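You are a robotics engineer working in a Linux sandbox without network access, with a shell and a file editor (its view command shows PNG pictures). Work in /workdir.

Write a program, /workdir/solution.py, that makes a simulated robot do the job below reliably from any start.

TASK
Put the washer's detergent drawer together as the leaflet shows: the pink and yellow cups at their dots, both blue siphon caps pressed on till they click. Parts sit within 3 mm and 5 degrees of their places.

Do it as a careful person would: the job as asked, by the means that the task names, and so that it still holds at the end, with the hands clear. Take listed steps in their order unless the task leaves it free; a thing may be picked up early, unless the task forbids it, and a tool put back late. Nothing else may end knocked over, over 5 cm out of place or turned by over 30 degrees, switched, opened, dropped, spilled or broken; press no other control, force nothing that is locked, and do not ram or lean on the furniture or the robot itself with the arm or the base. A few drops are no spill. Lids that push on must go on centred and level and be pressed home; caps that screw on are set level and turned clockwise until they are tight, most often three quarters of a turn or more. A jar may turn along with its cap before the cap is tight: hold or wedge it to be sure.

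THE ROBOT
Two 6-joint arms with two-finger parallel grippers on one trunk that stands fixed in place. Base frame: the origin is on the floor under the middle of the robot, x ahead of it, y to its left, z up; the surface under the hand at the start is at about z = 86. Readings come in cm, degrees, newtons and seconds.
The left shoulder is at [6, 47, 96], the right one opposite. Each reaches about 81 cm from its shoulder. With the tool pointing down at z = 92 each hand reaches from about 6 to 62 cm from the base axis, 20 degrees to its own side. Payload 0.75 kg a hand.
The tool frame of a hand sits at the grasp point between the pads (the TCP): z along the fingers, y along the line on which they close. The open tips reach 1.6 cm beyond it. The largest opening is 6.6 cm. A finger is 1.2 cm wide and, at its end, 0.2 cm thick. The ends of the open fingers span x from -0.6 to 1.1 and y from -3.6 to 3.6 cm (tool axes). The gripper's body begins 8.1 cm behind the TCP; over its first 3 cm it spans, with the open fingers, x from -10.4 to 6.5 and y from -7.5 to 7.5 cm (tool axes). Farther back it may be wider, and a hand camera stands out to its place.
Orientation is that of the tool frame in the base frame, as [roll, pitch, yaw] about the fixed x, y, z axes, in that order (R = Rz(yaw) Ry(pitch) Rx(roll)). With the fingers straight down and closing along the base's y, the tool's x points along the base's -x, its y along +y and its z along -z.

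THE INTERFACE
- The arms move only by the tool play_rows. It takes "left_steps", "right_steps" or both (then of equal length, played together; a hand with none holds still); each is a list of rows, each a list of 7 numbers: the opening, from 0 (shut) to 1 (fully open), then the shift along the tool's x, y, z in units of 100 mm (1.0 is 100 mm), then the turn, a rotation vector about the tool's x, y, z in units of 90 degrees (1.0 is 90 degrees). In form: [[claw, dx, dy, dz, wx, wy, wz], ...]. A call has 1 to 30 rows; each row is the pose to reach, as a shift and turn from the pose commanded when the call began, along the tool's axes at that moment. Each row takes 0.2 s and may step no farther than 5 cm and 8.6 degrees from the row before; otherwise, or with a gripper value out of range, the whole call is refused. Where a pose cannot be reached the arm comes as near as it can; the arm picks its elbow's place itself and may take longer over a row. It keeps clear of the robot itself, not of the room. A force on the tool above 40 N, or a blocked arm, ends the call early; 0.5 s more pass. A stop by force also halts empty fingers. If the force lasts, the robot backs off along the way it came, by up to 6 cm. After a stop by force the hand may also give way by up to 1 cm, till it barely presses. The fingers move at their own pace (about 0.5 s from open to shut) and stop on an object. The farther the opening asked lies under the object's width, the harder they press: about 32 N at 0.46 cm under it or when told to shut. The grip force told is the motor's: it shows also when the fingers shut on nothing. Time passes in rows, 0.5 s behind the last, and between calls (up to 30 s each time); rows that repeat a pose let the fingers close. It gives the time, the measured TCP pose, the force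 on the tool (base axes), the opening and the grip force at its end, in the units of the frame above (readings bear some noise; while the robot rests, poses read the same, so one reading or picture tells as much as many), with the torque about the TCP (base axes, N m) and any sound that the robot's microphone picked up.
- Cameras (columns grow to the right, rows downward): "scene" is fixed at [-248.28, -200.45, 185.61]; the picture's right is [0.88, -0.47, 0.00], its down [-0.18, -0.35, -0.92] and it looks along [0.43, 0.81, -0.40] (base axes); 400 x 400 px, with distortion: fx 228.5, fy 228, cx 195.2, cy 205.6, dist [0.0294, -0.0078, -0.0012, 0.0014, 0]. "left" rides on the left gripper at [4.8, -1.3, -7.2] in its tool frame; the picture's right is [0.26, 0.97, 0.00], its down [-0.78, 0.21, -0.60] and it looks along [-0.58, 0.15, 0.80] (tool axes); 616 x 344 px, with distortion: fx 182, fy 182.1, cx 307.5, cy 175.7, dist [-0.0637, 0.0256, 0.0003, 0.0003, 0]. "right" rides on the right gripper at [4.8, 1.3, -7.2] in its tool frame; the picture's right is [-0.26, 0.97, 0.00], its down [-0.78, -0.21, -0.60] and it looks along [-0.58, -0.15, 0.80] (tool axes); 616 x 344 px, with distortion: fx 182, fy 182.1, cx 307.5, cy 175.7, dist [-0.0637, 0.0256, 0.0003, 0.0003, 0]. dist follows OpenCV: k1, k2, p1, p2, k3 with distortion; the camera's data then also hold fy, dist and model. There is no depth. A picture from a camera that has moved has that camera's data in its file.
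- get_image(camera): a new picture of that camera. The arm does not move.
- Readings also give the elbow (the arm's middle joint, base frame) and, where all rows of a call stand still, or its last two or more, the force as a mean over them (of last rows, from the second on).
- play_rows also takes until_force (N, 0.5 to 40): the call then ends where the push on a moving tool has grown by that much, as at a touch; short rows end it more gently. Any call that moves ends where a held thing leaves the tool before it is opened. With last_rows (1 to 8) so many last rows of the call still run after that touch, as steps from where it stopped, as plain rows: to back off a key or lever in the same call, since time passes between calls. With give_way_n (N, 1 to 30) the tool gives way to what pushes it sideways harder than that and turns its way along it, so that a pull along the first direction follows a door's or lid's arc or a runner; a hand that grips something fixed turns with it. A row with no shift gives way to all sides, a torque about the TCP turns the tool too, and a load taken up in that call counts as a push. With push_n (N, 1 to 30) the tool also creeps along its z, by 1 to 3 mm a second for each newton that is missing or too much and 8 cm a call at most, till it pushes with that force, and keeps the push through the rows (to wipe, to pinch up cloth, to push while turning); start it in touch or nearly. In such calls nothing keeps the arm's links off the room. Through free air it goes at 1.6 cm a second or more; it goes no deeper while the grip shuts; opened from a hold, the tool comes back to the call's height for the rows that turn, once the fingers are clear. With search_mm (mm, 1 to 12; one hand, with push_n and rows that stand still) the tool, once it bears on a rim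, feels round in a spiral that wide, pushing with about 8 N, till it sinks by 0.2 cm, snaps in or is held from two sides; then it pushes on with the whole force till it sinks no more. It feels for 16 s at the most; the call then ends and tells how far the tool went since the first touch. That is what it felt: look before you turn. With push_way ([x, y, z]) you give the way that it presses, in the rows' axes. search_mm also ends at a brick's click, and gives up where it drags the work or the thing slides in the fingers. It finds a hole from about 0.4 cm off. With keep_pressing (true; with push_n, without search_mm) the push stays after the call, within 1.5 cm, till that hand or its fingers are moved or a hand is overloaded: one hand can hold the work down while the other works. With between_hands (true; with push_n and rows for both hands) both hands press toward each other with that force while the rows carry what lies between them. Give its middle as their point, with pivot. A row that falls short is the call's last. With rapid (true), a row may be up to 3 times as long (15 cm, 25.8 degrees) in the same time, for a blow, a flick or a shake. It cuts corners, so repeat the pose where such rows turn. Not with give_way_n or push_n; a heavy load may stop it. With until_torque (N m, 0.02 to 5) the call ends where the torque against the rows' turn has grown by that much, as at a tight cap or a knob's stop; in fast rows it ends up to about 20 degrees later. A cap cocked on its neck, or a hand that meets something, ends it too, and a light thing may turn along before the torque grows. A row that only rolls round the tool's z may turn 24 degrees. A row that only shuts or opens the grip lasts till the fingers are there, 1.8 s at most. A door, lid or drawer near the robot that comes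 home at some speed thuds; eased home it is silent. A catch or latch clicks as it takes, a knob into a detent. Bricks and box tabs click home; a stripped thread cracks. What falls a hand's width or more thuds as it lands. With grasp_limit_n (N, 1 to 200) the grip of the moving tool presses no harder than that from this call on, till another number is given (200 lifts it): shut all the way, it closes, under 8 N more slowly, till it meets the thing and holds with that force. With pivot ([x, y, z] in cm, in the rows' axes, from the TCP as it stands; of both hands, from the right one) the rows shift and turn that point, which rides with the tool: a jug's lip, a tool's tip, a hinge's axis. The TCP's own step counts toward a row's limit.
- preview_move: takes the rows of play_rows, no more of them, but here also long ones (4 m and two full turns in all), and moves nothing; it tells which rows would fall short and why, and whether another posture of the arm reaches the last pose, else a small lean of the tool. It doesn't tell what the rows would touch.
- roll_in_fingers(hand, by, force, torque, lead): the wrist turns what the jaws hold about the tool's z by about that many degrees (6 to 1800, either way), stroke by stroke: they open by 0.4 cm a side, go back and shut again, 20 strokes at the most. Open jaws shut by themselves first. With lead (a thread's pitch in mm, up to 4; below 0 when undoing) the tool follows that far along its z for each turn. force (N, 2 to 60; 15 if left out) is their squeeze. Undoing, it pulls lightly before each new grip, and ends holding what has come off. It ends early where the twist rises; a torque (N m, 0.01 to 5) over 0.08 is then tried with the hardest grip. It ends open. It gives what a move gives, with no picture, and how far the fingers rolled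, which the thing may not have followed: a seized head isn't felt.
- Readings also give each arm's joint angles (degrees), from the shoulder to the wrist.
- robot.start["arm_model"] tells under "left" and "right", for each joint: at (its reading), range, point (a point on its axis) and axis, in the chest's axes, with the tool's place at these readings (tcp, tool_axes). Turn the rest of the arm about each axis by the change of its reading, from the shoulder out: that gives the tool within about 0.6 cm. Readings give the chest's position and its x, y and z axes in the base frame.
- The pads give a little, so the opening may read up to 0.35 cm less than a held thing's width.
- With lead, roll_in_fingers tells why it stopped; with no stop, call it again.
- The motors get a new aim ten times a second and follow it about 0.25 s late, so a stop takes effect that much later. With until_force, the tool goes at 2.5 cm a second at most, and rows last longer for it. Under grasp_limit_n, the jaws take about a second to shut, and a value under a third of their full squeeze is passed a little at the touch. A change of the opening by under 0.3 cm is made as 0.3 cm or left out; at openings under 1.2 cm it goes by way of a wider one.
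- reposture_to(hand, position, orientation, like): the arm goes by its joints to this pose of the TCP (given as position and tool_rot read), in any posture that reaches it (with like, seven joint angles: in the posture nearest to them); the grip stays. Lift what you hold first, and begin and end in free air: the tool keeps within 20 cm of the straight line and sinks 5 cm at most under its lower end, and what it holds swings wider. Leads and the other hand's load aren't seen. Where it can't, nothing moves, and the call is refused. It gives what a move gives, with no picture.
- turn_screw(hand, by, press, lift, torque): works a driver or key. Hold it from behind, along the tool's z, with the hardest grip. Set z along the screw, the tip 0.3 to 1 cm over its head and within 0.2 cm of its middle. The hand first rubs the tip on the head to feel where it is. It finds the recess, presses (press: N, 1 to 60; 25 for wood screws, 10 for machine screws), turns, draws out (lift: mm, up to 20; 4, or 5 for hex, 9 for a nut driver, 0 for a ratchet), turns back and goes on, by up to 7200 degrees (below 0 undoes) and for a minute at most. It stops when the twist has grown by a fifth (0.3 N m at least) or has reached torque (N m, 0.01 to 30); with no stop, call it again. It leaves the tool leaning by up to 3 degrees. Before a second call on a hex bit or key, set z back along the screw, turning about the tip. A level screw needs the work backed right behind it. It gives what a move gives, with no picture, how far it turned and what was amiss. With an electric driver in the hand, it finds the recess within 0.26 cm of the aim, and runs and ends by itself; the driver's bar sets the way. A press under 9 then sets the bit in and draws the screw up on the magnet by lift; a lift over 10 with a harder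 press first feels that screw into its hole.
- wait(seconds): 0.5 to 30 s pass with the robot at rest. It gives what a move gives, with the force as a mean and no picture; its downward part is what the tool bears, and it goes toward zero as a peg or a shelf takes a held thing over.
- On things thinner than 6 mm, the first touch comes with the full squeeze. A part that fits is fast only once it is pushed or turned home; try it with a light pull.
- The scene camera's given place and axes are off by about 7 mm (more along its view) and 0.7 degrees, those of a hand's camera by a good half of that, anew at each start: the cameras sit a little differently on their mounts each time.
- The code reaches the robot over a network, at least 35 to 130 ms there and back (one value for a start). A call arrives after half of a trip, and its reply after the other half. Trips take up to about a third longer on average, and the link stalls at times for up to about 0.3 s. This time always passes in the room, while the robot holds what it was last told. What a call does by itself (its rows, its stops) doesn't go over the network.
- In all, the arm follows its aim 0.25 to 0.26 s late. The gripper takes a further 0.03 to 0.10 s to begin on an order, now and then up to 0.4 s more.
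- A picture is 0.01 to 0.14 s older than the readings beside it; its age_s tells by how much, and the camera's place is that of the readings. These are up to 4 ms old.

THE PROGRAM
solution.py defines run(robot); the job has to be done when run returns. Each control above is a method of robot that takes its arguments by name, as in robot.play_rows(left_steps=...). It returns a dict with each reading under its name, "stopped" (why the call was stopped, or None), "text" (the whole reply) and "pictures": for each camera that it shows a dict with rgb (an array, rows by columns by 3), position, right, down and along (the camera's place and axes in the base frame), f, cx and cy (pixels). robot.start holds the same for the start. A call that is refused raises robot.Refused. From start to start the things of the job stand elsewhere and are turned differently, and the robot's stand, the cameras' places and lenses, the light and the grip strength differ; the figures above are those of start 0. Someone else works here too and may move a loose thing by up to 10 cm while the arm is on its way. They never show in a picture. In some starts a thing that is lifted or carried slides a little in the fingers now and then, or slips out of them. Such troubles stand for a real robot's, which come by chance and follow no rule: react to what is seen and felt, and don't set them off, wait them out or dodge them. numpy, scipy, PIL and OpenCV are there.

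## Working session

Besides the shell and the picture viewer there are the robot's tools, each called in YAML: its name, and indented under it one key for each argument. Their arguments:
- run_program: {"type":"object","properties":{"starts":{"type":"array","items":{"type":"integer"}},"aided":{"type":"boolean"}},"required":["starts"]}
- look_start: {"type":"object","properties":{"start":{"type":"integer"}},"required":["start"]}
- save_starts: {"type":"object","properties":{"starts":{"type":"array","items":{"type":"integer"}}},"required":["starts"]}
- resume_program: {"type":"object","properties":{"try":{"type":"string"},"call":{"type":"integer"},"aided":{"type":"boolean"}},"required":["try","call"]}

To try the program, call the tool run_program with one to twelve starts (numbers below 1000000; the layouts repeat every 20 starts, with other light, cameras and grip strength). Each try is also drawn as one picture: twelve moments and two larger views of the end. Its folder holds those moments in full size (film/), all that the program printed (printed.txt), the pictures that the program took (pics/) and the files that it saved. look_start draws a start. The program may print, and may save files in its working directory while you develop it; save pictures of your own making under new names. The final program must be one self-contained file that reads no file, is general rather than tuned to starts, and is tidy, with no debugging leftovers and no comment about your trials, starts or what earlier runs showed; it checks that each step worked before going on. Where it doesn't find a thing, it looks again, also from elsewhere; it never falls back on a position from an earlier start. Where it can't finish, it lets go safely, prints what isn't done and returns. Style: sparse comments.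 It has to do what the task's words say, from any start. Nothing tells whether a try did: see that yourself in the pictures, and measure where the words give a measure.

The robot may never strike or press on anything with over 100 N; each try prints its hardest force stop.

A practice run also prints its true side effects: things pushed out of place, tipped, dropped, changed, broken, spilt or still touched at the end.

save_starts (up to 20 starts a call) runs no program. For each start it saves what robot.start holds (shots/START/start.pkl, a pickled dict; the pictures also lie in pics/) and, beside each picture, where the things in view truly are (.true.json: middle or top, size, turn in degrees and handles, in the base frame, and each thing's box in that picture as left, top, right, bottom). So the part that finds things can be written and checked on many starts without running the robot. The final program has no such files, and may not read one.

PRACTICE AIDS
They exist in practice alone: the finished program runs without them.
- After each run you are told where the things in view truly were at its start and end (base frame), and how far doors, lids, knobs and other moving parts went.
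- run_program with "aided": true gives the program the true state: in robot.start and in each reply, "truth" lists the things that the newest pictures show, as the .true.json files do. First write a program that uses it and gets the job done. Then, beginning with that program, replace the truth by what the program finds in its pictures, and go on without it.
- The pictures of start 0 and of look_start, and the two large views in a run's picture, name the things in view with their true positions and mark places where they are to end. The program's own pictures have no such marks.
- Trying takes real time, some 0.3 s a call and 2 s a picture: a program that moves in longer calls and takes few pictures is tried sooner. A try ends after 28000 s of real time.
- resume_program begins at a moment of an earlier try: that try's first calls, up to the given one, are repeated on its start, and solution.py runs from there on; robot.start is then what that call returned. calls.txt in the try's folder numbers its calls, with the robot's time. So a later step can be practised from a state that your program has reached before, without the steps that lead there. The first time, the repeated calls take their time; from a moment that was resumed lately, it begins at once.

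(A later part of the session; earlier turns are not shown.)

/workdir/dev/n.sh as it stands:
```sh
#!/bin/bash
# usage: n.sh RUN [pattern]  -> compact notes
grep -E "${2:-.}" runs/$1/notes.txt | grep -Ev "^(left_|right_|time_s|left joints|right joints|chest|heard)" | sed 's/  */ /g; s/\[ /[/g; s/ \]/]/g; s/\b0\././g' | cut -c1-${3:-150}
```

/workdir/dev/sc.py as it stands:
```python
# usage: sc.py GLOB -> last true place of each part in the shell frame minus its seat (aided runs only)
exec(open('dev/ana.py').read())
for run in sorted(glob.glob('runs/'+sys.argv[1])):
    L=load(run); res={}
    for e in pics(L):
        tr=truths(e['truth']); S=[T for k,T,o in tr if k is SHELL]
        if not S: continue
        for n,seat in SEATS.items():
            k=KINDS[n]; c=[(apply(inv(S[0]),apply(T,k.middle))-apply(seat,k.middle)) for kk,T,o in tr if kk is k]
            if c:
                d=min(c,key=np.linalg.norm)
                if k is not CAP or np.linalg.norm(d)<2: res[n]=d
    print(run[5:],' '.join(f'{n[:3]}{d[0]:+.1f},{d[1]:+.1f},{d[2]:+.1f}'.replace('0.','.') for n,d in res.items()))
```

```bash
cd /workdir; cat src/o_job.py src/n_hands.py
```

```text
class Job(Hands):
    """Puts the parts into the shell in the leaflet's order."""

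    def __init__(self, robot):
        super().__init__(robot)
        self.seats, self.done, self.released, self.clicked = dict(SEATS), [], set(), set()
        self.presses, self.troubles, self.doubts = [], [], {}
        self.penalty = {name: np.zeros((2, len(kind.grasps))) for name, kind in KINDS.items()}

    def planner(self):
        loose = {t.name: t.pose() for t in self.known() if t.name not in self.done}
        seated = {name: self.things[name].local() for name in self.done}
        held = next((t.name for t in self.known() if t.carrier in self.arms), None)
        return Planner(self.arms, loose, seated, {n: T for n, T in self.seats.items() if n not in self.done}, self.field, self.penalty, held)

    def read_dots(self):
        """Learn from above the shell which dot has which colour."""
        shell, spots = self.shell, np.array([[x, CHANNEL, FLOOR] for x in DOTS])
        arm = self.inspect(apply(shell.pose(), spots.mean(0)), 21, -Z) or self.busy
        self.expect(arm, shell)

        def vote(T):
            uv = self.view.project(apply(inv(arm.camera()) @ T, spots[:, None] + [[0, 0, 0], X, -X, Y, -Y]))
            pink, yellow = [self.view.pick(self.view.tone[colour] * self.view.free, uv).mean(1) for colour in CUPS]
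            return (pink - yellow) @ [1, -1]

        twin = shell.pose() @ SHELL.twins[0]
        note('DOTS', float(vote(shell.pose())), float(vote(twin)))
        if abs(vote(twin)) > abs(vote(shell.pose())) + 0.3:
            shell.rest(twin, 0.5, 2)
        if abs(vote(shell.pose())) < 0.3:
            shell.forget()
            raise Lost('the dots cannot be seen')
        self.dots, shell.sided = list(CUPS)[::int(np.sign(vote(shell.pose())))], True
        self.seats.update({colour: shift(spot) for colour, spot in zip(self.dots, spots)})

    def orient(self, cap):
        """Look at an end of a lying cap, to learn which one is open."""
        for end in sorted((1, -1), key=lambda end: end * cap.pose()[0, 2]):
            arm = self.inspect(cap.middle(), 13, -end * cap.pose()[:3, 2] - 1.1 * Z)
            if arm:
                self.expect(arm, cap)
                T = inv(arm.camera()) @ cap.pose() @ shift((1 + end) * 1.85 * Z)
                ring = np.array([rot(Z, a)[:, 0] for a in range(0, 360, 20)])
                inner, outer = [np.median(self.view.pick(self.view.smooth.mean(2), self.view.project(apply(T, r * ring))[None])) for r in (0.3, 0.78)]
                facing = angle(end * T[:3, 2], -T[:3, 3])
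                note('END', cap.name, end, facing, float(inner / outer))
                if facing < 68:
                    if (inner < 0.8 * outer) == (end > 0):
                        cap.rest(cap.pose() @ shift(3.7 * Z) @ pose(rot(Y, 180)), 0.2, 2)
                    cap.sided = True
                    return

    def sits(self, part):
        """Look whether a part is in its seat; in doubt, look again from better places."""
        arm, seat = self.busy, self.seats[part.name]
        for again in (None, [0.3, 0, -1], [0.3, 0.6, -1], [0.3, -0.6, -1]):
            if again:
                part.doubt(*part.jolt())
                arm = self.inspect(part.middle(), 16, again) or arm
            seen, = self.expect(arm, self.shell)
            score, = self.look(arm, part)
            miss = log6(inv(seat @ part.kind.nearest(seat, part.local())) @ part.local())
            limits = [0.5, 0.5, 0.6, 7.5, 7.5, 360] if part.kind is CAP else [0.3] * 3 + [2.7 if part.kind is COVER else 4.5] * 3
            seated = rate(self.view, part.kind, inv(arm.camera()) @ self.shell.pose() @ seat, spread(0.08, 0.08, 0.08, 0.5, 0.5, 0.6),
                          self.screens(arm, part))[0]
            note('SITS', part.name, score, miss, float(seated))
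            if (seen or again) and (score or 0) > FAIR and ((np.abs(miss) < limits).all() or again and seated > 0.78 * score):
                part.put(shift([np.clip((part.local() - seat)[0, 3], -0.1, 0.1), 0, 0]) @ seat, self.shell, 0.07, 0.04, 0.04, 0.4, 0.4, 0.6)
                return True
        if (score or 0) <= FAIR:
            part.forget()
            raise Lost(f'the {part.name} is not in its seat')
        return False

    def place(self, part):
        """Do the next pick and place that brings a part nearer to its seat."""
        lying = part.kind is CAP and not part.carrier and tipped(part.pose()) > 45
        if lying and not part.sided:
            self.orient(part)
        mover, way, spot = self.planner().choose(part.name, blind=lying and not part.sided)
        note('PLAN', part.name, mover, way.cost, way.arm.side, way.grasp.tilt, way.grasp.width, None if spot is None else spot[:2, 3])
        try:
            self.move(self.things[mover], way, spot)
        except Trouble as trouble:
            alike = [g.width == way.grasp.width and abs(g.tilt - way.grasp.tilt) <= 10 for g in KINDS[mover].grasps]
            self.penalty[mover][self.arms.index(way.arm)] += (1.5 if isinstance(trouble, Lost) else 5) * np.array(alike)
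            raise

    def move(self, thing, way, spot):
        arm = way.arm
        if thing.carrier is not arm:
            self.take(thing, way)
            self.released.discard(thing.name)
            self.clicked.discard(thing.name)
            if thing is self.shell:
                return self.slide(arm, spot)
            self.lift(arm, 3)
            self.look(arm, thing)
        if spot is not None:
            return self.set_down(arm, thing, spot)
        base = self.things[self.dots[thing.name == 'cap 2']] if thing.kind is CAP else self.shell
        seat, clicks = self.seats[thing.name], arm.clicks
        self.fit_in(arm, thing, base, seat if base is self.shell else shift((seat[2, 3] - FLOOR) * Z))
        self.released.add(thing.name)
        if arm.clicks > clicks:
            self.clicked.add(thing.name)

    def advance(self, part):
        """One step toward having a part in its seat."""
        shell = self.shell
        for thing in dict.fromkeys((shell, *self.things.values())):
            if thing.base is None and (thing.last is not None or thing in (part, shell)) and not self.locate(thing):
                if thing is part and part.name in self.released:
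                    part.put(self.seats[part.name], shell, 0.1, 0.1, 0.1, 1, 1, 1)
                    self.doubts[part.name] = 'could not be seen in its seat'
                elif thing in (part, shell):
                    raise Trouble(f'the {thing.name} cannot be found')
                thing.last = None
        if not self.dots:
            self.read_dots()
        elif part.carrier is not shell or part.name not in self.doubts and not self.sits(part):
            self.place(part)
        elif part.kind is CAP and part.name not in self.clicked and self.presses.count(part.name) < 3:
            if self.press(part):
                self.clicked.add(part.name)
            self.presses.append(part.name)
        else:
            if part.kind is CAP and part.name not in self.clicked:
                self.doubts[part.name] = 'was pressed, but not heard to click'
            self.done.append(part.name)

    def recover(self):
        """Bring the working hand to a state from which any step can start."""
        arm = self.busy
        if arm is None:
            return
        thing = self.held(arm)
        if thing and (thing is self.shell or arm.empty()):
            thing.forget()
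            arm.grasp = None
        if not arm.grasp and arm.opening < min(6, arm.width + 0.3):
            arm.fingers(arm.width + 1)
        rise = BENCH + 13 - arm.pose()[2, 3]
        if rise > 2:
            with suppress(Trouble):
                self.lift(arm, rise)

    def install(self, part):
        for attempt in range(24):
            if attempt % 8 == 7 and part.found() and not part.carrier:
                part.forget()
            mark('next ' + part.name)
            try:
                self.advance(part)
            except Trouble as trouble:
                note('TROUBLE', trouble)
                self.troubles.append(str(trouble))
                self.recover()
            if part.name in self.done or len(self.troubles) > 20:
                break
        return part.name in self.done

    def leave(self):
        """Put down whatever is still held, and take the hands away."""
        for arm in self.arms:
            for _ in range(3):
                with suppress(Trouble):
                    if self.held(arm):
                        thing = self.held(arm)
                        self.set_down(arm, thing, self.planner().aside(thing.name)[2])
        for _ in range(3):
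            with suppress(Trouble):
                self.recover()
                self.park()

    def work(self):
        try:
            self.survey()
            all(self.install(self.things[name]) for name in SEATS)
        except Trouble as trouble:
            self.troubles.append(str(trouble))
        self.leave()
        for name, doubt in self.doubts.items():
            print(f'The {name} {doubt}.')
        left = [name for name in SEATS if name not in self.done]
        if left:
            print('Not done:', ', '.join(left) + '.', *[f'Last trouble: {text}.' for text in self.troubles[-1:]])
        else:
            print('All parts are fitted.')


class Hands(Crew):
    """Picks things up, puts them down and fits them into the shell."""

    def hover(self, arm, tool, rises):
        """Go above a tool pose, by the first of the rises that leaves room."""
        scene, load = self.scene(), self.load(arm)
        postures = [q for q in (raised(arm.chain, tool, rise) for rise in rises) if q is not None]
        if not postures:
            raise Trouble('a pose is out of reach')
        self.travel(arm, max(postures, key=lambda q: min(0.8, *scene.room(arm.chain, q, arm.span(), load))))

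    def take(self, thing, way):
        arm, grasp, kind = way.arm, way.grasp, thing.kind
        grip = inv(thing.pose()) @ way.tools[0]
        arm.opening = 6.6
        self.hover(arm, way.tools[0], (6, 8, 11))
        self.expect(arm, thing)
        scene, q = self.scene(), arm.chain.ik(thing.pose() @ grip)
        if q is None:
            raise Trouble('a pose is out of reach')
        arm.opening = max(np.minimum(6.6, grasp.width + np.array([kind.slack, 1.3, NARROW])), key=lambda o: min(0.25, scene.room(arm.chain, q, o)[0]))
        arm.line(shift(2.3 * Z) @ thing.pose() @ grip, stride=1.5)
        self.expect(arm, thing)
        for _ in range(3):
            arm.line(thing.pose() @ grip, stride=0.7)
            self.look(arm, thing)
            note('grip miss', log6(inv(thing.pose() @ grip) @ arm.pose()))
            if np.abs(log6(inv(thing.pose() @ grip) @ arm.pose())[:3]).max() < 0.2:
                break
        before = inv(arm.pose()) @ thing.pose()
        arm.fingers(0, grasp_limit_n=kind.force)
        note('width', arm.width, grasp.width, arm.reply[arm.side + '_grip_force'])
        if not -0.5 < arm.width - grasp.width < 0.6:
            thing.doubt(*thing.jolt())
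            raise Lost(f'the grip on the {thing.name} missed')
        ideal = inv(grasp.tool) @ kind.nearest(inv(grasp.tool), before)
        slip = log6(shift(-PAD) @ before @ inv(ideal) @ shift(PAD)) * [1, 0, 1, 0, 1, 0]
        thing.put(shift(PAD) @ exp6(slip) @ shift(-PAD) @ ideal, arm, 0.08, 0.04, 0.08, 0.7, 1.2, 0.7)
        arm.grasp = grasp

    def lift(self, arm, rise):
        q = raised(arm.chain, arm.pose(), rise)
        if q is None:
            raise Trouble('a pose is out of reach')
        arm.line(shift(1.5 * Z) @ arm.pose(), arm.chain.fk(q), stride=1.2)
        self.check_grip(arm)

    def steer(self, arm, thing, *poses, **options):
        """Move the held thing through poses."""
        went = arm.line(*[T @ inv(thing.local()) for T in poses], **options)
        self.check_grip(arm)
        return went

    def carry(self, arm, thing, T, rise, rises):
        """Take the held thing above T; gives its turn about T that suits the arm."""
        way = best_way(Holds([arm], thing.kind, T, rise, False, self.scene(), [arm.grasp]))
        if way.cost == np.inf:
            raise Trouble(f'the {thing.name} cannot be put there')
        turn = thing.kind.nearest(T, way.tools[0] @ thing.local())
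        self.hover(arm, T @ turn @ inv(thing.local()), rises)
        thing.doubt(0.06, 0.01, 0.08, 0.2, 1, 0.2)
        return turn

    def release(self, arm):
        width, arm.grasp = arm.width, None
        arm.fingers(width + RELEASE + 0.1)

    def set_down(self, arm, thing, spot):
        T = spot @ self.carry(arm, thing, spot, 3, (3, 5))
        self.look(arm, thing)
        self.steer(arm, thing, shift(0.1 * Z) @ T, stride=0.7, free=False)
        T = thing.pose()
        self.release(arm)
        thing.rest(T, 0.3, 10 if thing.kind is CAP else 3)
        arm.fingers(arm.opening + 0.5)
        self.lift(arm, 5)
        self.expect(arm, thing)

    def slide(self, arm, spot):
        shell = self.shell
        self.steer(arm, shell, *shift(0.25 * Z) @ sweep(shell.pose(), spot), spot, stride=1.5, free=False)
        T = shell.pose()
        self.release(arm)
        shell.rest(T, 0.3, 2)
        self.lift(arm, 6)
        self.expect(arm, shell)

    def insert(self, arm, thing, base, seat, side, nudge):
        """Lower a thing into its seat on base: one edge dips in first and finds its wall, the rest follows as it levels."""
        travel, lean, nod, aside, stops, enough, shy, rails = ENTRIES[thing.kind]
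        slant = np.array([np.sign(nod) * side, side, 0]) * aside

        def go(*steps, touching=True):
            poses = [shift(seat[:3, 3] + push * slant + height * Z + (nudge + shy * X) * (height > travel - 1)) @
                     pose(rot([-lean, nod, 0], side * tilt) @ seat[:3, :3]) for height, push, tilt in steps]
            went = self.steer(arm, thing, *[base.pose() @ T for T in poses], stride=0.3 if len(steps) > 1 else 0.6, free=not touching,
                              **{'until_force': 18} if touching else {})
            if touching:
                self.shell.doubt(0.1, 0.1, 0, 0, 0, 0.7)
                thing.doubt(0.04, 0.01, 0.04, 0.3, 1, 0.3)
            self.look(arm, *dict.fromkeys((self.shell, base, thing)), swung=not touching)
            miss = (inv(base.pose()) @ thing.pose() - poses[-1])[:3, 3]
            note('GO', thing.name, np.array(steps[-1]), 'miss', miss, log6(inv(base.pose()) @ thing.pose() @ inv(poses[-1]))[3:], 'F', arm.reply[arm.side + '_wrist_force'][2])
            return miss if went else miss + 9 * Z

        def passed(steps):
            height = steps[-1][0]
            short = go(*steps)[2]
            if rails and 0.6 < short < travel - 1 and height == 0:
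                short = go((-0.8, 0, 0))[2] - 0.8
            return short < (0.38 if height else enough) or rails and height > 0 and height + short < travel - 1

        for _ in range(4):
            if (np.abs(go((travel + 0.55 + (0.08 if shy else 0.04) * lean, -1, 1), touching=False)) < [0.12, 0.14, 0.4]).all():
                break
        stages = [[(height, 0, 0)] for height in (*stops, 0)]
        if lean:
            depth = max(travel - 0.9, 0)
            stages = [[(travel, -1, 1)], [(travel - 0.05, 0.6, 1), ((travel + depth) / 2, 0.8, 0.5), (depth, 0.9, 0)], *stages]
        if all(map(passed, stages)):
            return True
        self.steer(arm, thing, shift((BENCH + seat[2, 3] + travel + 1 - thing.pose()[2, 3] + FLOOR) * Z) @ thing.pose(), free=False)
        thing.doubt(*np.multiply(0.6, thing.jolt()))
        self.shell.doubt(0.2, 0.2, 0, 0, 0, 1)
        self.look(arm, self.shell, thing)
        return False

    def fit_in(self, arm, thing, base, seat):
        shell = self.shell
        seat = seat @ self.carry(arm, thing, base.pose() @ seat, 6, BENCH + RIM_HEIGHT - (base.pose() @ seat)[2, 3] + np.array([2, 3.5, 5]))
        self.expect(arm, shell)
        self.look(arm, *dict.fromkeys((base, thing)))
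        mark('above ' + thing.name)
        tool = base.pose() @ seat @ inv(thing.local())
        side = np.sign(-tool[:3, 2] @ base.pose()[:3, 1] + 1e-6)
        lean, nod = ENTRIES[thing.kind][1:3]
        leant = [base.pose() @ shift(seat[:3, 3] + 6 * Z) @ pose(rot([-lean, nod, 0], s) @ seat[:3, :3]) @ inv(thing.local()) for s in (side, -side)]
        strain = arm.chain.strain(arm.chain.solve(np.array(leant)))
        sides = [s for s, cost in zip((side, -side), strain) if cost <= strain.min() + 2]
        unsure = unit(tool[:3, 0] @ base.pose()[:3, :3] * [1, 1, 0]) if thing.kind is CAP else X
        if not any(self.insert(arm, thing, base, seat, side, step * unsure) for side, step in zip(sides * 4, (0, 0, 0.15, -0.15))):
            raise Trouble(f'the {thing.name} does not go in')
        self.release(arm)
        thing.put(inv(shell.pose()) @ base.pose() @ seat, shell, 0.12, 0.12, 0.3, 2, 2, 1.5)
        shell.doubt(0.05, 0.05, 0, 0, 0, 0.3)
        self.lift(arm, 4.5)

    def press(self, thing):
        """Press a cap home with the shut fingertips; tells whether it clicked."""
        scene, top = self.scene(), apply(thing.pose(), 3.7 * Z)
        aims = [(tilt, aimed(yaw, tilt, top) @ shift([-0.39 - 0.04 * min(tilt, 10), 0, -1.6])) for yaw in range(0, 360, 15) for tilt in range(0, 36, 5)]
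        options = [(arm.chain.strain(q) + (tilt / 20) ** 2 + 0.5 * (arm is not self.busy), arm, T, q)
                   for arm in self.arms for (tilt, T), q in zip(aims, arm.chain.solve(np.array([T for _, T in aims])))]
        for cost, arm, tool, q in sorted(options, key=first):
            if cost == np.inf:
                raise Trouble(f'the {thing.name} is out of reach')
            if scene.room(arm.chain, q, 0)[1] > 1.5:
                break
        note('press', arm.side, cost, tipped(tool @ pose(rot(X, 180))))
        arm.opening = 3.5
        self.hover(arm, tool, (2.5, 4))
        self.expect(arm, self.shell)
        self.look(arm, thing)
        tool = shift(apply(thing.pose(), 3.7 * Z) - top) @ tool
        arm.opening, clicks = 0, arm.clicks
        arm.line(shift(Z) @ tool, hold=3)
        if arm.line(shift(-0.1 * Z) @ tool, stride=0.4, free=False):
            note('touch', arm.reading[:3, 3], np.array(arm.reply[arm.side + '_wrist_force']))
            arm.bear_down(20, 28, 34)
        self.lift(arm, 3)
        arm.fingers(4)
        self.shell.doubt(0.4, 0.4, 0, 0, 0, 1.5)
        self.look(arm, self.shell, thing)
        return arm.clicks > clicks
```

```bash
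cd /workdir; export OMP_NUM_THREADS=1; python dev/sc.py '020*' 2>&1 | cut -c1-220; for r in 43 47; do echo == $r; dev/n.sh 020_start$r "GO|SITS|TROUBLE|LOCATE|RECAL|TURNED|TWIN" 170 | tail -32; done
```

```text
020_start40 pin-.0,-.0,+.1 yel-.0,-.1,+.1 cov+.1,-.0,+.0 gat+.0,+.0,+.1 str+.1,+.1,+.1 pan-.1,-.1,+.0 cap-.0,-.0,-.2 cap-.0,-.1,-.2
020_start41 pin-.1,-.1,+.1 yel+.0,-.1,+.1 cov-.0,-.1,+.0 gat-.1,-.1,+.1 str+.1,-.0,+.1 pan+.0,-.0,+.0 cap-.1,-.1,-.2 cap+.0,-.1,-.2
020_start42 pin+.0,-.0,+.1 yel+.0,+.0,+.1 cov+.0,-.0,+.0 gat-.0,+.0,+.1 str+.1,+.0,+.1 pan+.1,+.1,+.0 cap+.0,-.0,-.2 cap+.0,+.0,-.2
020_start43 pin-.0,-.1,+.1 yel-.0,+.1,+.1 cov-.1,+.1,+.0 gat-.1,-.0,+.1 str-2.8,+.1,+1.2 pan+.0,+.0,+.0 cap-.0,-.1,-.2 cap-.0,+.1,-.2
020_start44 pin+.0,+.1,+.1 yel-.0,+.0,+.1 cov+.1,+.1,+.0 gat-.1,+.1,+.1 str+.0,+.0,+.1 pan+.0,+.1,+.0 cap+.0,+.1,-.2 cap-.0,+.0,-.2
020_start45 pin+.0,-.1,+.1 yel+.0,-.1,+.1 cov+.0,-.1,+.0 gat+.0,+.0,+.1 str+.1,-.1,+.1 pan+.0,-.2,+.0 cap+.0,-.1,-.2 cap+.0,-.1,-.2
020_start46 pin-.0,+.0,+.1 yel-.0,+.0,+.1 cov+.1,+.1,+.0 gat+.0,+.1,+.1 str+.1,+.0,+.1 pan+.1,+.0,+.0 cap-.0,+.0,-.2 cap-.0,+.0,-.2
020_start47 pin+.1,+.2,+.1 yel+.1,-.1,+.1 cov+.1,-.0,+.0 gat+3.6,-.0,-.4 str+2.7,-.1,+.3 pan+.1,+.1,+.0 cap+.1,+.2,-.2 cap+.1,-.1,-.2
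020_start48 pin-.0,+.1,+.1 yel+.1,+.0,+.1 cov+.0,+.1,+.0 gat-.1,+.0,+.1 str+.1,-.0,+.1 pan+.0,+.1,+.0 cap-.0,+.1,-.2 cap+.1,+.0,-.2
020_start49 pin-.0,+.0,+.1 yel-.0,+.0,+.1 cov+.1,+.1,+.0 gat+.0,-.0,+.1 str+.1,-.0,+.1 pan+.0,+.0,+.0 cap-.0,+.0,-.2 cap-.0,+.0,-.2
020_start50 pin-.1,-.0,+.1 yel-.1,+.0,+.1 cov+.0,+.0,+.0 gat-.1,+.0,+.1 str-.0,+.0,+.1 pan-.1,-.1,+.0 cap-.1,-.0,-.2 cap-.1,+.0,-.2
020_start52 pin-.0,-.0,+.1 yel-.0,-.0,+.1 cov+.1,+.1,+.0 gat-.1,+.0,+.1 str+.1,-.1,+.1 pan-.1,-.1,+.0 cap-.0,-.0,-.2 cap-.0,-.0,-.2
== 43
[237] GO cover [0 0 0] miss [-.04 -. .1] [.03 -.14 .22] F 1.20
[241] SITS cover .62 [.01 -.02 -.02 -.41 .16 .11] .62
[255] GO gate [5.7 -1. 1.] miss [-.26 -. -.44] [.41 1.6 -.84] F -.10
[257] GO gate [5.7 -1. 1.] miss [-.17 .1 -.07] [.14 .32 .1] F .00
[259] GO gate [5.7 -1. 1.] miss [.04 -.03 .05] [.08 -.32 -.24] F .00
[261] GO gate [4.87 -1. 1.] miss [-.04 .07 -.1] [.32 -.02 .01] F .70
[263] GO gate [3.97 .9 .] miss [.02 -.09 -.08] [-.13 -.45 -.15] F -1.30
[265] GO gate [2 0 0] miss [-.04 -.03 -.19] [.03 -.24 .02] F 1.60
[267] GO gate [0 0 0] miss [.72 . -.1] [.44 -4.93 -1.38] F -.10
[271] SITS gate .43 [-.09 .05 -.16 .27 1.2 .36] .42
[282] TURNED strainer
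[282] TROUBLE the strainer cannot be put there
[303] GO strainer [5.7 -1. 1.] miss [-1.44 -.07 -.26] [-.37 -.35 -.21] F 1.30
[305] GO strainer [5.7 -1. 1.] miss [-.21 .14 -.1] [.58 .61 -.53] F .50
[307] GO strainer [5.7 -1. 1.] miss [.23 -.04 -.23] [-.36 -.95 .26] F -.70
[309] GO strainer [5.7 -1. 1.] miss [-.02 .17 -.12] [.21 -.09 .13] F .40
[311] GO strainer [4.87 -1. 1.] miss [. .19 -.52] [.62 .66 -.24] F .00
[313] GO strainer [3.97 .9 .] miss [.03 -.01 -.23] [.26 -.92 .52] F -.80
[315] GO strainer [2 0 0] miss [.09 .04 -.18] [.15 .2 .24] F 3.90
[317] GO strainer [0 0 0] miss [-.39 .2 .31] [.29 -.94 .13] F 4.40
[321] SITS strainer .22 [. . . . . -.] .24
[326] SITS strainer .24 [. . . . . -.] .14
[330] SITS strainer .34 [.28 .14 -.2 .8 -2.15 -.42] .33
[343] TROUBLE the panel slipped out
[348] LOCATE panel 0 .63
[364] GO panel [5.99 -1. 1.] miss [.02 .24 -.16] [.18 -.12 .1] F -1.30
[366] GO panel [5.99 -1. 1.] miss [-.01 .13 .02] [-.02 -.11 .04] F -.20
[368] GO panel [5 -1 1] miss [.05 .21 -.03] [.1 -.47 -.2] F .20
[370] GO panel [4.1 .9 .] miss [.11 .21 .03] [.21 -.67 .09] F -.60
[372] GO panel [2 0 0] miss [-.02 -.02 -.03] [.03 -.36 .1] F 2.20
[374] GO panel [0 0 0] miss [.1 .15 .16] [.03 -.42 -.2] F 8.20
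[378] SITS panel .51 [.12 .07 .23 .6 -1.52 -.35] .49
== 47
[297] SITS gate .01 [. . -. . . .] .01
[297] TROUBLE the gate is not in its seat
[300] LOCATE gate 0 .00
[304] LOCATE gate 1 .00
[307] LOCATE gate 2 .00
[309] LOCATE gate 3 .00
[311] LOCATE gate 4 .00
[313] LOCATE gate 5 .00
[316] LOCATE gate 6 .00
[318] LOCATE gate 7 .00
[320] LOCATE gate 8 .00
[339] GO strainer [5.7 -1. 1.] miss [.22 -.09 .14] [-.38 -.15 -.37] F -1.60
[341] TURNED strainer
[341] GO strainer [5.7 -1. 1.] miss [-4.72 -.32 2.41] [-.1 49.92 6.08] F .40
[344] GO strainer [5.7 -1. 1.] miss [-.04 -.03 .36] [.25 1.43 .2] F -.90
[346] GO strainer [4.87 -1. 1.] miss [.14 -.05 .04] [.04 .2 .01] F 1.30
[348] GO strainer [3.97 .9 .] miss [.01 .01 .19] [.08 .06 -.05] F .10
[350] GO strainer [2 0 0] miss [-.09 .1 .35] [.27 .22 .31] F 2.20
[352] GO strainer [0 0 0] miss [-.1 -.11 .68] [-.44 -.49 -1.05] F 9.00
[354] GO strainer [-.8 . .] miss [.12 -.21 .09] [-1.15 5.31 .26] F 9.50
[358] SITS strainer .21 [-. -. -. . . .] .19
[361] SITS strainer .24 [-. -. -. . . .] .19
[364] SITS strainer .32 [-.06 -.23 .62 -.18 2.25 1.06] .31
[379] GO panel [5.99 -1. 1.] miss [-.03 .22 -.37] [.89 .37 -.31] F -.60
[381] GO panel [5.99 -1. 1.] miss [-.08 .19 -.31] [.66 .04 -.42] F .20
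[383] GO panel [5.99 -1. 1.] miss [-.05 -.09 -.] [-.06 .03 -.18] F -1.90
[385] GO panel [5 -1 1] miss [.02 -.15 .2] [-.26 -.3 -.16] F -.40
[387] GO panel [4.1 .9 .] miss [.18 .16 -.26] [-.07 -.29 .18] F -1.90
[389] GO panel [2 0 0] miss [.06 -.16 -.29] [-.22 -.28 -.05] F .90
[391] GO panel [0 0 0] miss [.03 -.12 .05] [-.47 -.29 -.11] F .80
[395] SITS panel .72 [.3 .05 .02 .6 -2.54 -.01] .67
[399] SITS panel .66 [.46 .22 .01 .82 -5.11 -.52] .62
```

```bash
cd /workdir; export OMP_NUM_THREADS=1; cat dev/c5.py dev/tr.py dev/last.py | head -90; cat src/f_parts.py
```

```text
# usage: c5.py RUN lo hi [step]: errors (believed - true) in shell axes of the held thing and the shell
exec(open('dev/ana.py').read())
L=load(sys.argv[1]); lo,hi=map(int,sys.argv[2:4]); k=0
for e in pics(L):
    if lo<=e['n']<=hi and 'post' in e:
        J=restore(e['post'],Fake(),CLS); arm=J.arms[e['side']=='right']; t=J.held(arm); tr=truths(e['truth'])
        S=[T for k_,T,o in tr if k_ is SHELL]
        if not t or not S or not J.shell.found(): continue
        c=[o for k_,T,o in tr if k_ is t.kind]
        if not c: continue
        o=min(c,key=lambda o:np.linalg.norm(o['centre']-t.middle())); R=J.shell.pose()[:3,:3]; k+=1
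        if k%int((sys.argv+[1])[4]): continue
        print(e['n'],t.name,((t.middle()-o['centre'])@R).round(2),'shell',log6(inv(S[0])@J.shell.pose())[[0,1,2,5]].round(2),'rel',(apply(inv(J.shell.pose()),t.middle())-apply(inv(S[0]),o['centre'])).round(2),{k[:3]:v and round(float(v),2) for k,v in e['scores'].items()})
# usage: tr.py RUN "name|name" n n n
import re
exec(open('dev/ana.py').read())
L=load(sys.argv[1]); ns=list(map(int,sys.argv[3:]))
for e in L:
    if e['k']=='pic' and e['n'] in ns and e.get('truth'):
        print(e['n'],[{k:v for k,v in t.items() if k not in ('box','handles')} for t in e['truth'] if re.search(sys.argv[2],t['name'])])
# usage: last.py RUN [n ...]  -> sheet of pictures with overlays (default: last 4)
exec(open('dev/ana.py').read())
L=load(sys.argv[1]); P=pics(L)
args=[a for a in sys.argv[2:] if a.lstrip('-').isdigit()]; flags=[a for a in sys.argv[2:] if a not in args]
sel=[e for e in P if str(e['n']) in args] or P[-4:]
ims=[]
for e in sel:
    J,arm=after(L,e); A=before(e)[1]; v=A.picture(); arm.q=A.q; arm.reading=A.reading
    sc=2.2 if 'z' in flags else 1.3
    im=big(v,sc) if 'raw' in flags else draw(J,arm,v,sc)
    if "z" in flags: im=crop(im,np.array([308,165])*sc,*((520,400) if "s" in flags else (800,520)))
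    ims.append(im)
sheet(ims,(3 if "s" in flags else 2) if len(ims)>1 else 1,labels=[f"{e['n']} {e['tag'][-40:]}" for e in sel])


BENCH = 86.0
FLOOR, RIM_HEIGHT = 0.33, 5.2
DOTS, CHANNEL = (-6.15, 0.85), 2.85


class Grasp:
    """Where the tool is in a part's frame, leaning by tilt about the line on which the fingers close."""

    def __init__(self, point, turn, width, tilt, twist=0, shallow=0):
        R = rot(Z, turn) @ rot(Y, 180 - tilt) @ rot(Z, twist)
        self.point, self.width, self.tilt = np.array(point, float), width, tilt
        self.tool = pose(R, self.point - R @ (PAD + shallow * Z))

    def rolled(self, roll):
        """The tool leaning across the fingers as well; the part swings into line as it is lifted."""
        axis = unit(np.cross(self.tool[:3, 1], Z))
        lift = 0.5 * (self.width + 1) * abs(np.sin(np.radians(roll)))
        return shift(self.point + lift * Z) @ pose(rot(axis, roll)) @ shift(-self.point) @ self.tool


def fan(grips, tilts=range(-20, 46, 5), **options):
    return [Grasp(*grip, tilt, **options) for grip in grips for tilt in tilts]


class Kind:
    """A sort of part: its shape, the turns that leave it the same, its grasps, its poses at rest and its look-alike poses."""

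    def __init__(self, shape, grasps=(), turns=(0, 180), slack=1.8, force=18, lying=(), bulk=None, twins=(), rolls=(0,)):
        self.shape, self.grasps, self.rolls, self.slack, self.force, self.twins = shape, grasps, rolls, slack, force, twins
        self.turns = [spin(t) for t in turns]
        self.bulk = shape.boxes if bulk is None else np.array(bulk, float)
        low, high = self.bulk[:, 0::2].min(0), self.bulk[:, 1::2].max(0)
        self.middle, self.radius = (low + high) / 2, np.linalg.norm(high - low) / 2
        grid = np.stack(np.meshgrid(*[np.linspace(a, b, int((b - a) / 1.3) + 2) for a, b in zip(low, high)]), -1).reshape(-1, 3)
        self.skin = grid[((grid == low) | (grid == high)).any(1)]
        self.core = np.vstack([np.stack(np.meshgrid(*[a + (b - a) * (np.arange(n) + 0.5) / n for a, b in box for n in [int((b - a) / 0.6) + 1]]),
                                        -1).reshape(-1, 3) for box in shape.boxes.reshape(-1, 3, 2)])
        self.rests = [self.resting(R) for R in (np.eye(3), *lying)]
        self.drops = self.rests[:1]

    def resting(self, R):
        return pose(R, [*-(R @ self.middle)[:2], BENCH - (self.skin @ R.T)[:, 2].min()])

    def laden(self, loads):
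        """This kind, known which way round it is, with (kind, pose) pairs riding on it that hide some of its edges."""
        other = copy(self)
        other.shape, other.twins = copy(self.shape), ()
        corners = [apply(T, box.reshape(3, 2).T) for kind, T in loads for box in kind.shape.boxes]
        other.shape.boxes = np.vstack([self.shape.boxes, *[np.sort(c, 0).T.ravel() for c in corners]])
        return other

    def nearest(self, T, other):
        """The turn that brings T closest to the other pose."""
        return max(self.turns, key=lambda turn: np.trace(inv(other) @ T @ turn))

    def grasp_like(self, tool, width):
        return max((g for g in self.grasps if g.width == width), key=lambda g: max(np.trace(inv(tool) @ turn @ g.tool) for turn in self.turns))

    def settled(self, T):
        """The pose of rest nearest to T."""
        D, rest = min(((T @ turn @ inv(rest), rest) for rest in self.rests for turn in self.turns), key=lambda pair: tipped(pair[0]))
        R = spin(heading(D)) @ rest
        return shift((apply(T, self.middle) - apply(R, self.middle)) * [1, 1, 0]) @ R


def cup(colour):
    shape = Shape(colour, tray(-2.3, 2.3, 2.8, 3.4, 0.31, 0.3), [(0, 0, 0.37, 2.3, 2.65)], bevel=0.08, corner=0.3, step=0.2)
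    return Kind(shape, fan([([0, 0, 2.75], 90, 4.6), ([0, 0, 2.75], 0, 5.6)], range(-10, 31, 5)), slack=2, force=14, twins=[spin(90)])


def plate(colour, width):
    shape = Shape(colour, [slab(0.4, width, 0, 4.5), slab(1.4, 2.8, 4.5, 5.9)], bevel=[0.03, 0.1], step=0.2)
    kind = Kind(shape, fan([([0, 0, 5.4], 90, 1.4), ([0, 0, 5.5], 0, 2.8)]))
    kind.rests[0], kind.drops = shift([0, 0, BENCH + 0.5]), []
    return kind


SHELL = Kind(Shape('pale', tray(-10.55, 11.45, 6, RIM_HEIGHT, 0.3, FLOOR) + [
    [-10.55, 11.45, -0.3, 0, 0, RIM_HEIGHT], [4.95, 5.25, 0, 6, 0, RIM_HEIGHT], [-11.45, -11.15, -4.5, 4.5, 0, 4.9],
    [-11.15, -10.55, -3.5, 3.5, 0, 5]], dots=[(x, CHANNEL, FLOOR + 0.02, 1.5) for x in DOTS], bevel=0.04),
    fan([([x, y, 4.4], turn + flip, 0.3) for flip in (0, 180) for x, y, turn in (
        (-5.5, -5.85, 0), (2.5, -5.85, 0), (7, -5.85, 0), (7, 5.85, 0), (11.3, -3, 90), (-10.4, -4.8, 90))], range(-10, 41, 10)),
    turns=[0], slack=2.2, force=25, twins=[shift(0.9 * X) @ spin(180)])
CUPS = {colour: cup(colour) for colour in ('pink', 'yellow')}
CAP = Kind(Shape('blue', posts=[(0, 0, 0.935, 0, 3.7)], step=0.15),
           fan([([0, 0, 2.9], 0, 1.9)], range(-20, 31, 10)) + [Grasp([0, 0, 1.85], 0, 3.7, 90, twist, 0.2) for twist in (90, -90)] +
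           fan([([0, 0, 2.9], 0, 1.9)], [50, 55, 60, 65, 70, 90, 110, -50, -55, -70, -90, -110], shallow=0.2),
           turns=range(0, 360, 15), lying=[rot(Y, -90)], force=14, bulk=[slab(1.9, 1.9, 0, 3.7)])
CAP.drops = [CAP.resting(rot(Y, 8))]
COVER = Kind(Shape('pale', [slab(15.7, 6.2, 0.7, 1), slab(1.4, 3.6, 1, 2.4)], holes=[(x, 0, 1, 1.62, 1) for x in (-3.5, 3.5)],
                   bevel=[0.04, 0.1]), fan([([0, 0, 1.95], 90, 1.4), ([0, 0, 1.95], 0, 3.6)], range(-20, 46, 5)),
             force=22, rolls=(0, -10, 10, -20, 20, -30, 30), bulk=[slab(15.7, 6.2, 0, 1), slab(1.4, 3.6, 0, 2.4)])
GATE, STRAINER = plate('green', 5.3), plate('pale', 5.6)
PANEL = Kind(Shape('pale', [[-1.17, 0.25, -7, 7, 0, 7], [0.25, 1.15, -5.28, 5.28, 5.2, 5.45], [0.25, 1.15, 3.55, 5.28, 0, 5.2],
                            [0.25, 1.15, -5.28, -3.55, 0, 5.2], [-1.21, -1.17, -4, 4, 0.7, 2.8]], bevel=[0.22, 0.02, 0.02, 0.02, 0]),
             [Grasp([-0.45, 0, 6.6 + abs(tilt) / 300], turn, 1.4, tilt) for turn in (90, 270) for tilt in range(-20, 41, 5)],
             turns=[0], slack=1.15, force=28, twins=[shift(-0.9 * X) @ spin(180)])
BLOCK = Kind(Shape('brown', [slab(8, 6.6, 0, 1.7)]), twins=[spin(90)])
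LEAFLET = Kind(Shape('pale', [[0, 0.2, -21, 21, 0, 30]], step=1), turns=[0],
               bulk=[[-0.4, 0.8, -21.3, 21.3, -0.5, 30.3], [0, 17, -21.3, 21.3, 0, 10.3], [0, 17, -10, 10, 10, 25]])
LEAFLET.rests = [pose(rot(Y, 30), [-14.6, 0, BENCH + 0.5])]
KINDS = {**CUPS, 'cap 1': CAP, 'cap 2': CAP, 'gate': GATE, 'block': BLOCK, 'strainer': STRAINER, 'leaflet': LEAFLET, 'shell': SHELL,
         'panel': PANEL, 'cover': COVER}
SEATS = {'pink': shift([DOTS[0], CHANNEL, FLOOR]), 'yellow': shift([DOTS[1], CHANNEL, FLOOR]),
         'cap 1': shift([DOTS[0], CHANNEL, 1.25]), 'cap 2': shift([DOTS[1], CHANNEL, 1.25]), 'cover': shift([-2.65, CHANNEL, 4.5]),
         'gate': shift([-1.5, -3, FLOOR]), 'strainer': shift([9.15, CHANNEL, FLOOR]), 'panel': shift([-11.75, 0, 0])}
Entry = namedtuple('Entry', 'travel lean nod aside stops enough shy rails', defaults=(0.6, 0, False))
ENTRIES = {**{cup: Entry(4.87, 7, 0, 0.22, (1.5,)) for cup in CUPS.values()}, CAP: Entry(1.73, 0, 0, 0, (1.0,), 1.05),
           COVER: Entry(0.7, 4.5, 1.4, 0.22, (), 0.38), PANEL: Entry(5, 5.5, 0, -0.22, (2,), shy=-0.08, rails=True),
           **{kind: Entry(4.87, 7, 0, 0.22, (2,), rails=True) for kind in (GATE, STRAINER)}}
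```

```bash
cd /workdir; export OMP_NUM_THREADS=1; python dev/c5.py 020_start43 270 322 | cut -c1-200; dev/n.sh 020_start43 "." 150 | awk -F'[][]' '$2>=271 && $2<=303' | grep -v REPLY | head -40; python dev/last.py 020_start43 279 282 303 309 315 317 z s
```

```text
282 strainer [ 3.12 -0.84  1.44] shell [ 0.03 -0.85  0.05 -0.3 ] rel [3.1  0.19 1.52] {'str': 0.52}
300 strainer [ 2.55 -0.55 -1.59] shell [-1.64 -0.77 -0.   -0.11] rel [ 4.18  0.23 -1.59] {'she': 0.48}
301 strainer [ 2.55 -0.54 -1.22] shell [-1.62 -0.74 -0.   -0.13] rel [ 4.16  0.22 -1.22] {'she': 0.63, 'str': 0.76}
303 strainer [ 2.32 -0.52 -1.5 ] shell [-0.13 -0.79  0.    0.1 ] rel [ 2.45  0.25 -1.5 ] {'she': 0.56, 'str': 0.38}
305 strainer [ 2.08 -0.36 -1.65] shell [-0.12 -0.72  0.    0.06] rel [ 2.2   0.35 -1.65] {'she': 0.57, 'str': 0.61}
307 strainer [ 2.16 -0.33 -1.47] shell [-0.12 -0.71  0.    0.05] rel [ 2.28  0.37 -1.47] {'she': 0.58, 'str': 0.42}
309 strainer [ 2.14 -0.36 -1.46] shell [-0.1  -0.68  0.    0.06] rel [ 2.24  0.31 -1.46] {'she': 0.57, 'str': 0.44}
311 strainer [ 2.13 -0.2  -2.  ] shell [-0.09 -0.64  0.    0.06] rel [ 2.22  0.43 -2.  ] {'she': 0.55, 'str': 0.67}
313 strainer [ 2.01 -0.47 -1.89] shell [-0.07 -0.67  0.   -0.05] rel [ 2.07  0.2  -1.88] {'she': 0.61, 'str': 0.58}
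315 strainer [ 2.29 -0.53 -2.3 ] shell [-0.06 -0.64  0.   -0.22] rel [ 2.34  0.13 -2.3 ] {'she': 0.6, 'str': 0.54}
317 strainer [ 1.93 -0.55 -2.91] shell [-0.04 -0.59  0.   -0.14] rel [ 1.96  0.06 -2.91] {'she': 0.54, 'str': 0.65}
[271] look ['advance', 'sits'] gate .43 [-.12 .07 -.17 .3 1.19 .38]
[271] SITS gate .43 [-.09 .05 -.16 .27 1.2 .36] .42
[271] MARK next strainer
[271] PLAN strainer strainer 5.43 right 35 2.80 None
[272] J left 3.20 True [.154, -.03, .25, .307, -.162, -.304, 1.0, -1.0, -1.0, -1.0, 1.0, 1.0, 1.605, -32.49, -13.515, -41.941, 48.932, 95.118, .218, .
[274] J right 3.20 True [.11, .257, -.25, -.04, -.091, .035, 1.0, 1.0, -1.0, -1.0, 1.0, 1.0, 32.613, 50.29, -19.115, -12.115, 1.608, 159.401, .057, .1
[275] look ['take', 'expect'] strainer .35 [.37 .09 -.56 .43 -.34 .35]
[276] J right 1.50 True [.019, -.165, -.044, -.021, -.173, -.108, -.952, 1.0, 1.0, 1.0, -1.0, 1.0, -.025, .548, 1.083, .198, -1.647, .226, .057, .114,
[277] look ['take', 'expect'] strainer .30 [.05 -.03 .14 .17 -.12 .08]
[278] J right .70 True [.069, -.249, .152, -.055, -.312, .109, -1.0, 1.0, 1.0, 1.0, -1.0, 1.0, -.028, .384, .49, .07, -.79, .135, .057, .114, -.008, .
[279] look ['move', 'take'] strainer .26 [-.04 . .05 -.03 -.06 -.08]
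[279] grip miss [.06 -. -.06 -.24 .31 .01]
[280] width 2.72 2.80 15.90
[281] J right 1.20 True [-.008, .012, -.056, -.134, -.242, .165, -.607, -1.0, -1.0, -1.0, 1.0, -1.0, .0, -.376, -.839, -.082, 1.192, -.249, .099, .114
[282] TURNED strainer
[282] look ['place', 'move'] strainer .52 [-4.87 -.02 2.8 .13 54.86 .44]
[282] TROUBLE the strainer cannot be put there
[283] J right 1.20 True [-.065, -.079, -.178, -.121, .031, -.282, -.658, -1.0, -1.0, -1.0, 1.0, -1.0, .0, -.268, -1.165, -.131, 1.403, -.318, .099, .1
[283] MARK next strainer
[283] PLAN strainer shell .00 left 0 .30 [29.16 14.28]
[285] J right 3.20 True [.077, -.369, .224, -.067, .109, .281, -1.0, -1.0, 1.0, 1.0, -1.0, -1.0, -33.4, -36.382, 13.214, 12.259, -9.254, -158.311, .09
[286] J left 3.20 True [.09, -.132, .056, -.084, .105, -.121, 1.0, 1.0, -1.0, -1.0, -1.0, -1.0, 26.579, 45.264, -14.887, -.481, -30.306, -48.263, .218
[287] look ['take', 'expect'] shell .69 [.01 -.13 -.22 -.12 .24 .35]
[288] J left 1.50 True [.075, .25, .013, -.147, -.083, .002, 1.0, 1.0, 1.0, -1.0, -1.0, 1.0, .029, .694, 1.503, -.006, -2.124, .229, .218, .259, -.211
[289] look ['take', 'expect'] shell .68 [.09 -.07 .03 -.03 .09 .11]
[290] J left .70 True [.068, -.127, .327, .431, -.159, .075, 1.0, 1.0, 1.0, .854, -1.0, 1.0, .021, .297, .544, .024, -.866, .071, .218, .259, -.211, -
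[291] look ['move', 'take'] shell .62 [.1 -.04 .03 -.06 -.02 .14]
[291] grip miss [.03 -.19 .1 .24 -.26 -.]
[292] width .27 .30 23.30
[293] J left 1.50 False [-.375, .273, -.155, -.291, .152, -.182, 1.0, 1.0, 1.0, -.984, -1.0, .991, .0, .165, .246, .0, -.411, -.001, .218, .259, -.211
[295] J left 1.20 True [.011, -.044, .201, -.069, .019, -.108, 1.0, -1.0, -1.0, -1.0, 1.0, 1.0, .0, -.349, -1.221, -.001, 1.57, .005, .218, .259, -.21
[296] look ['slide', 'expect'] shell .71 [.02 .06 -.04 .14 .24 -.88]
[296] MARK next strainer
[296] PLAN strainer strainer 3.87 right -20 2.80 None
[297] J left 3.20 True [-.1, .023, -.266, .08, .099, -.123, -1.0, -1.0, 1.0, -1.0, 1.0, 1.0, -40.122, -40.285, 6.295, -.3, 33.917, 15.273, .218, .246,
[299] J right 3.20 True [-.04, -.117, .414, -.162, -.026, -.124, 1.0, 1.0, 1.0, -1.0, -1.0, -1.0, .533, 10.713, 4.699, -.15, -15.13, -2.991, .122, -.0
[300] look ['fit_in', 'expect'] shell .48 [-1.56 -.18 .42 -.59 .52 .03]
[301] look ['move', 'fit_in'] shell .63 [-.01 -. . -.07 .07 -.02] strainer .76 [-.25 .01 .36 .07 5.18 -.25]
[301] MARK above strainer
[302] J right .60 True [-.024, .43, -.65, -.193, .808, .026, 1.0, -1.0, 1.0, -.944, -1.0, -1.0, .41, -1.385, 3.507, .003, -4.272, -.687, .122, -.017, 
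```

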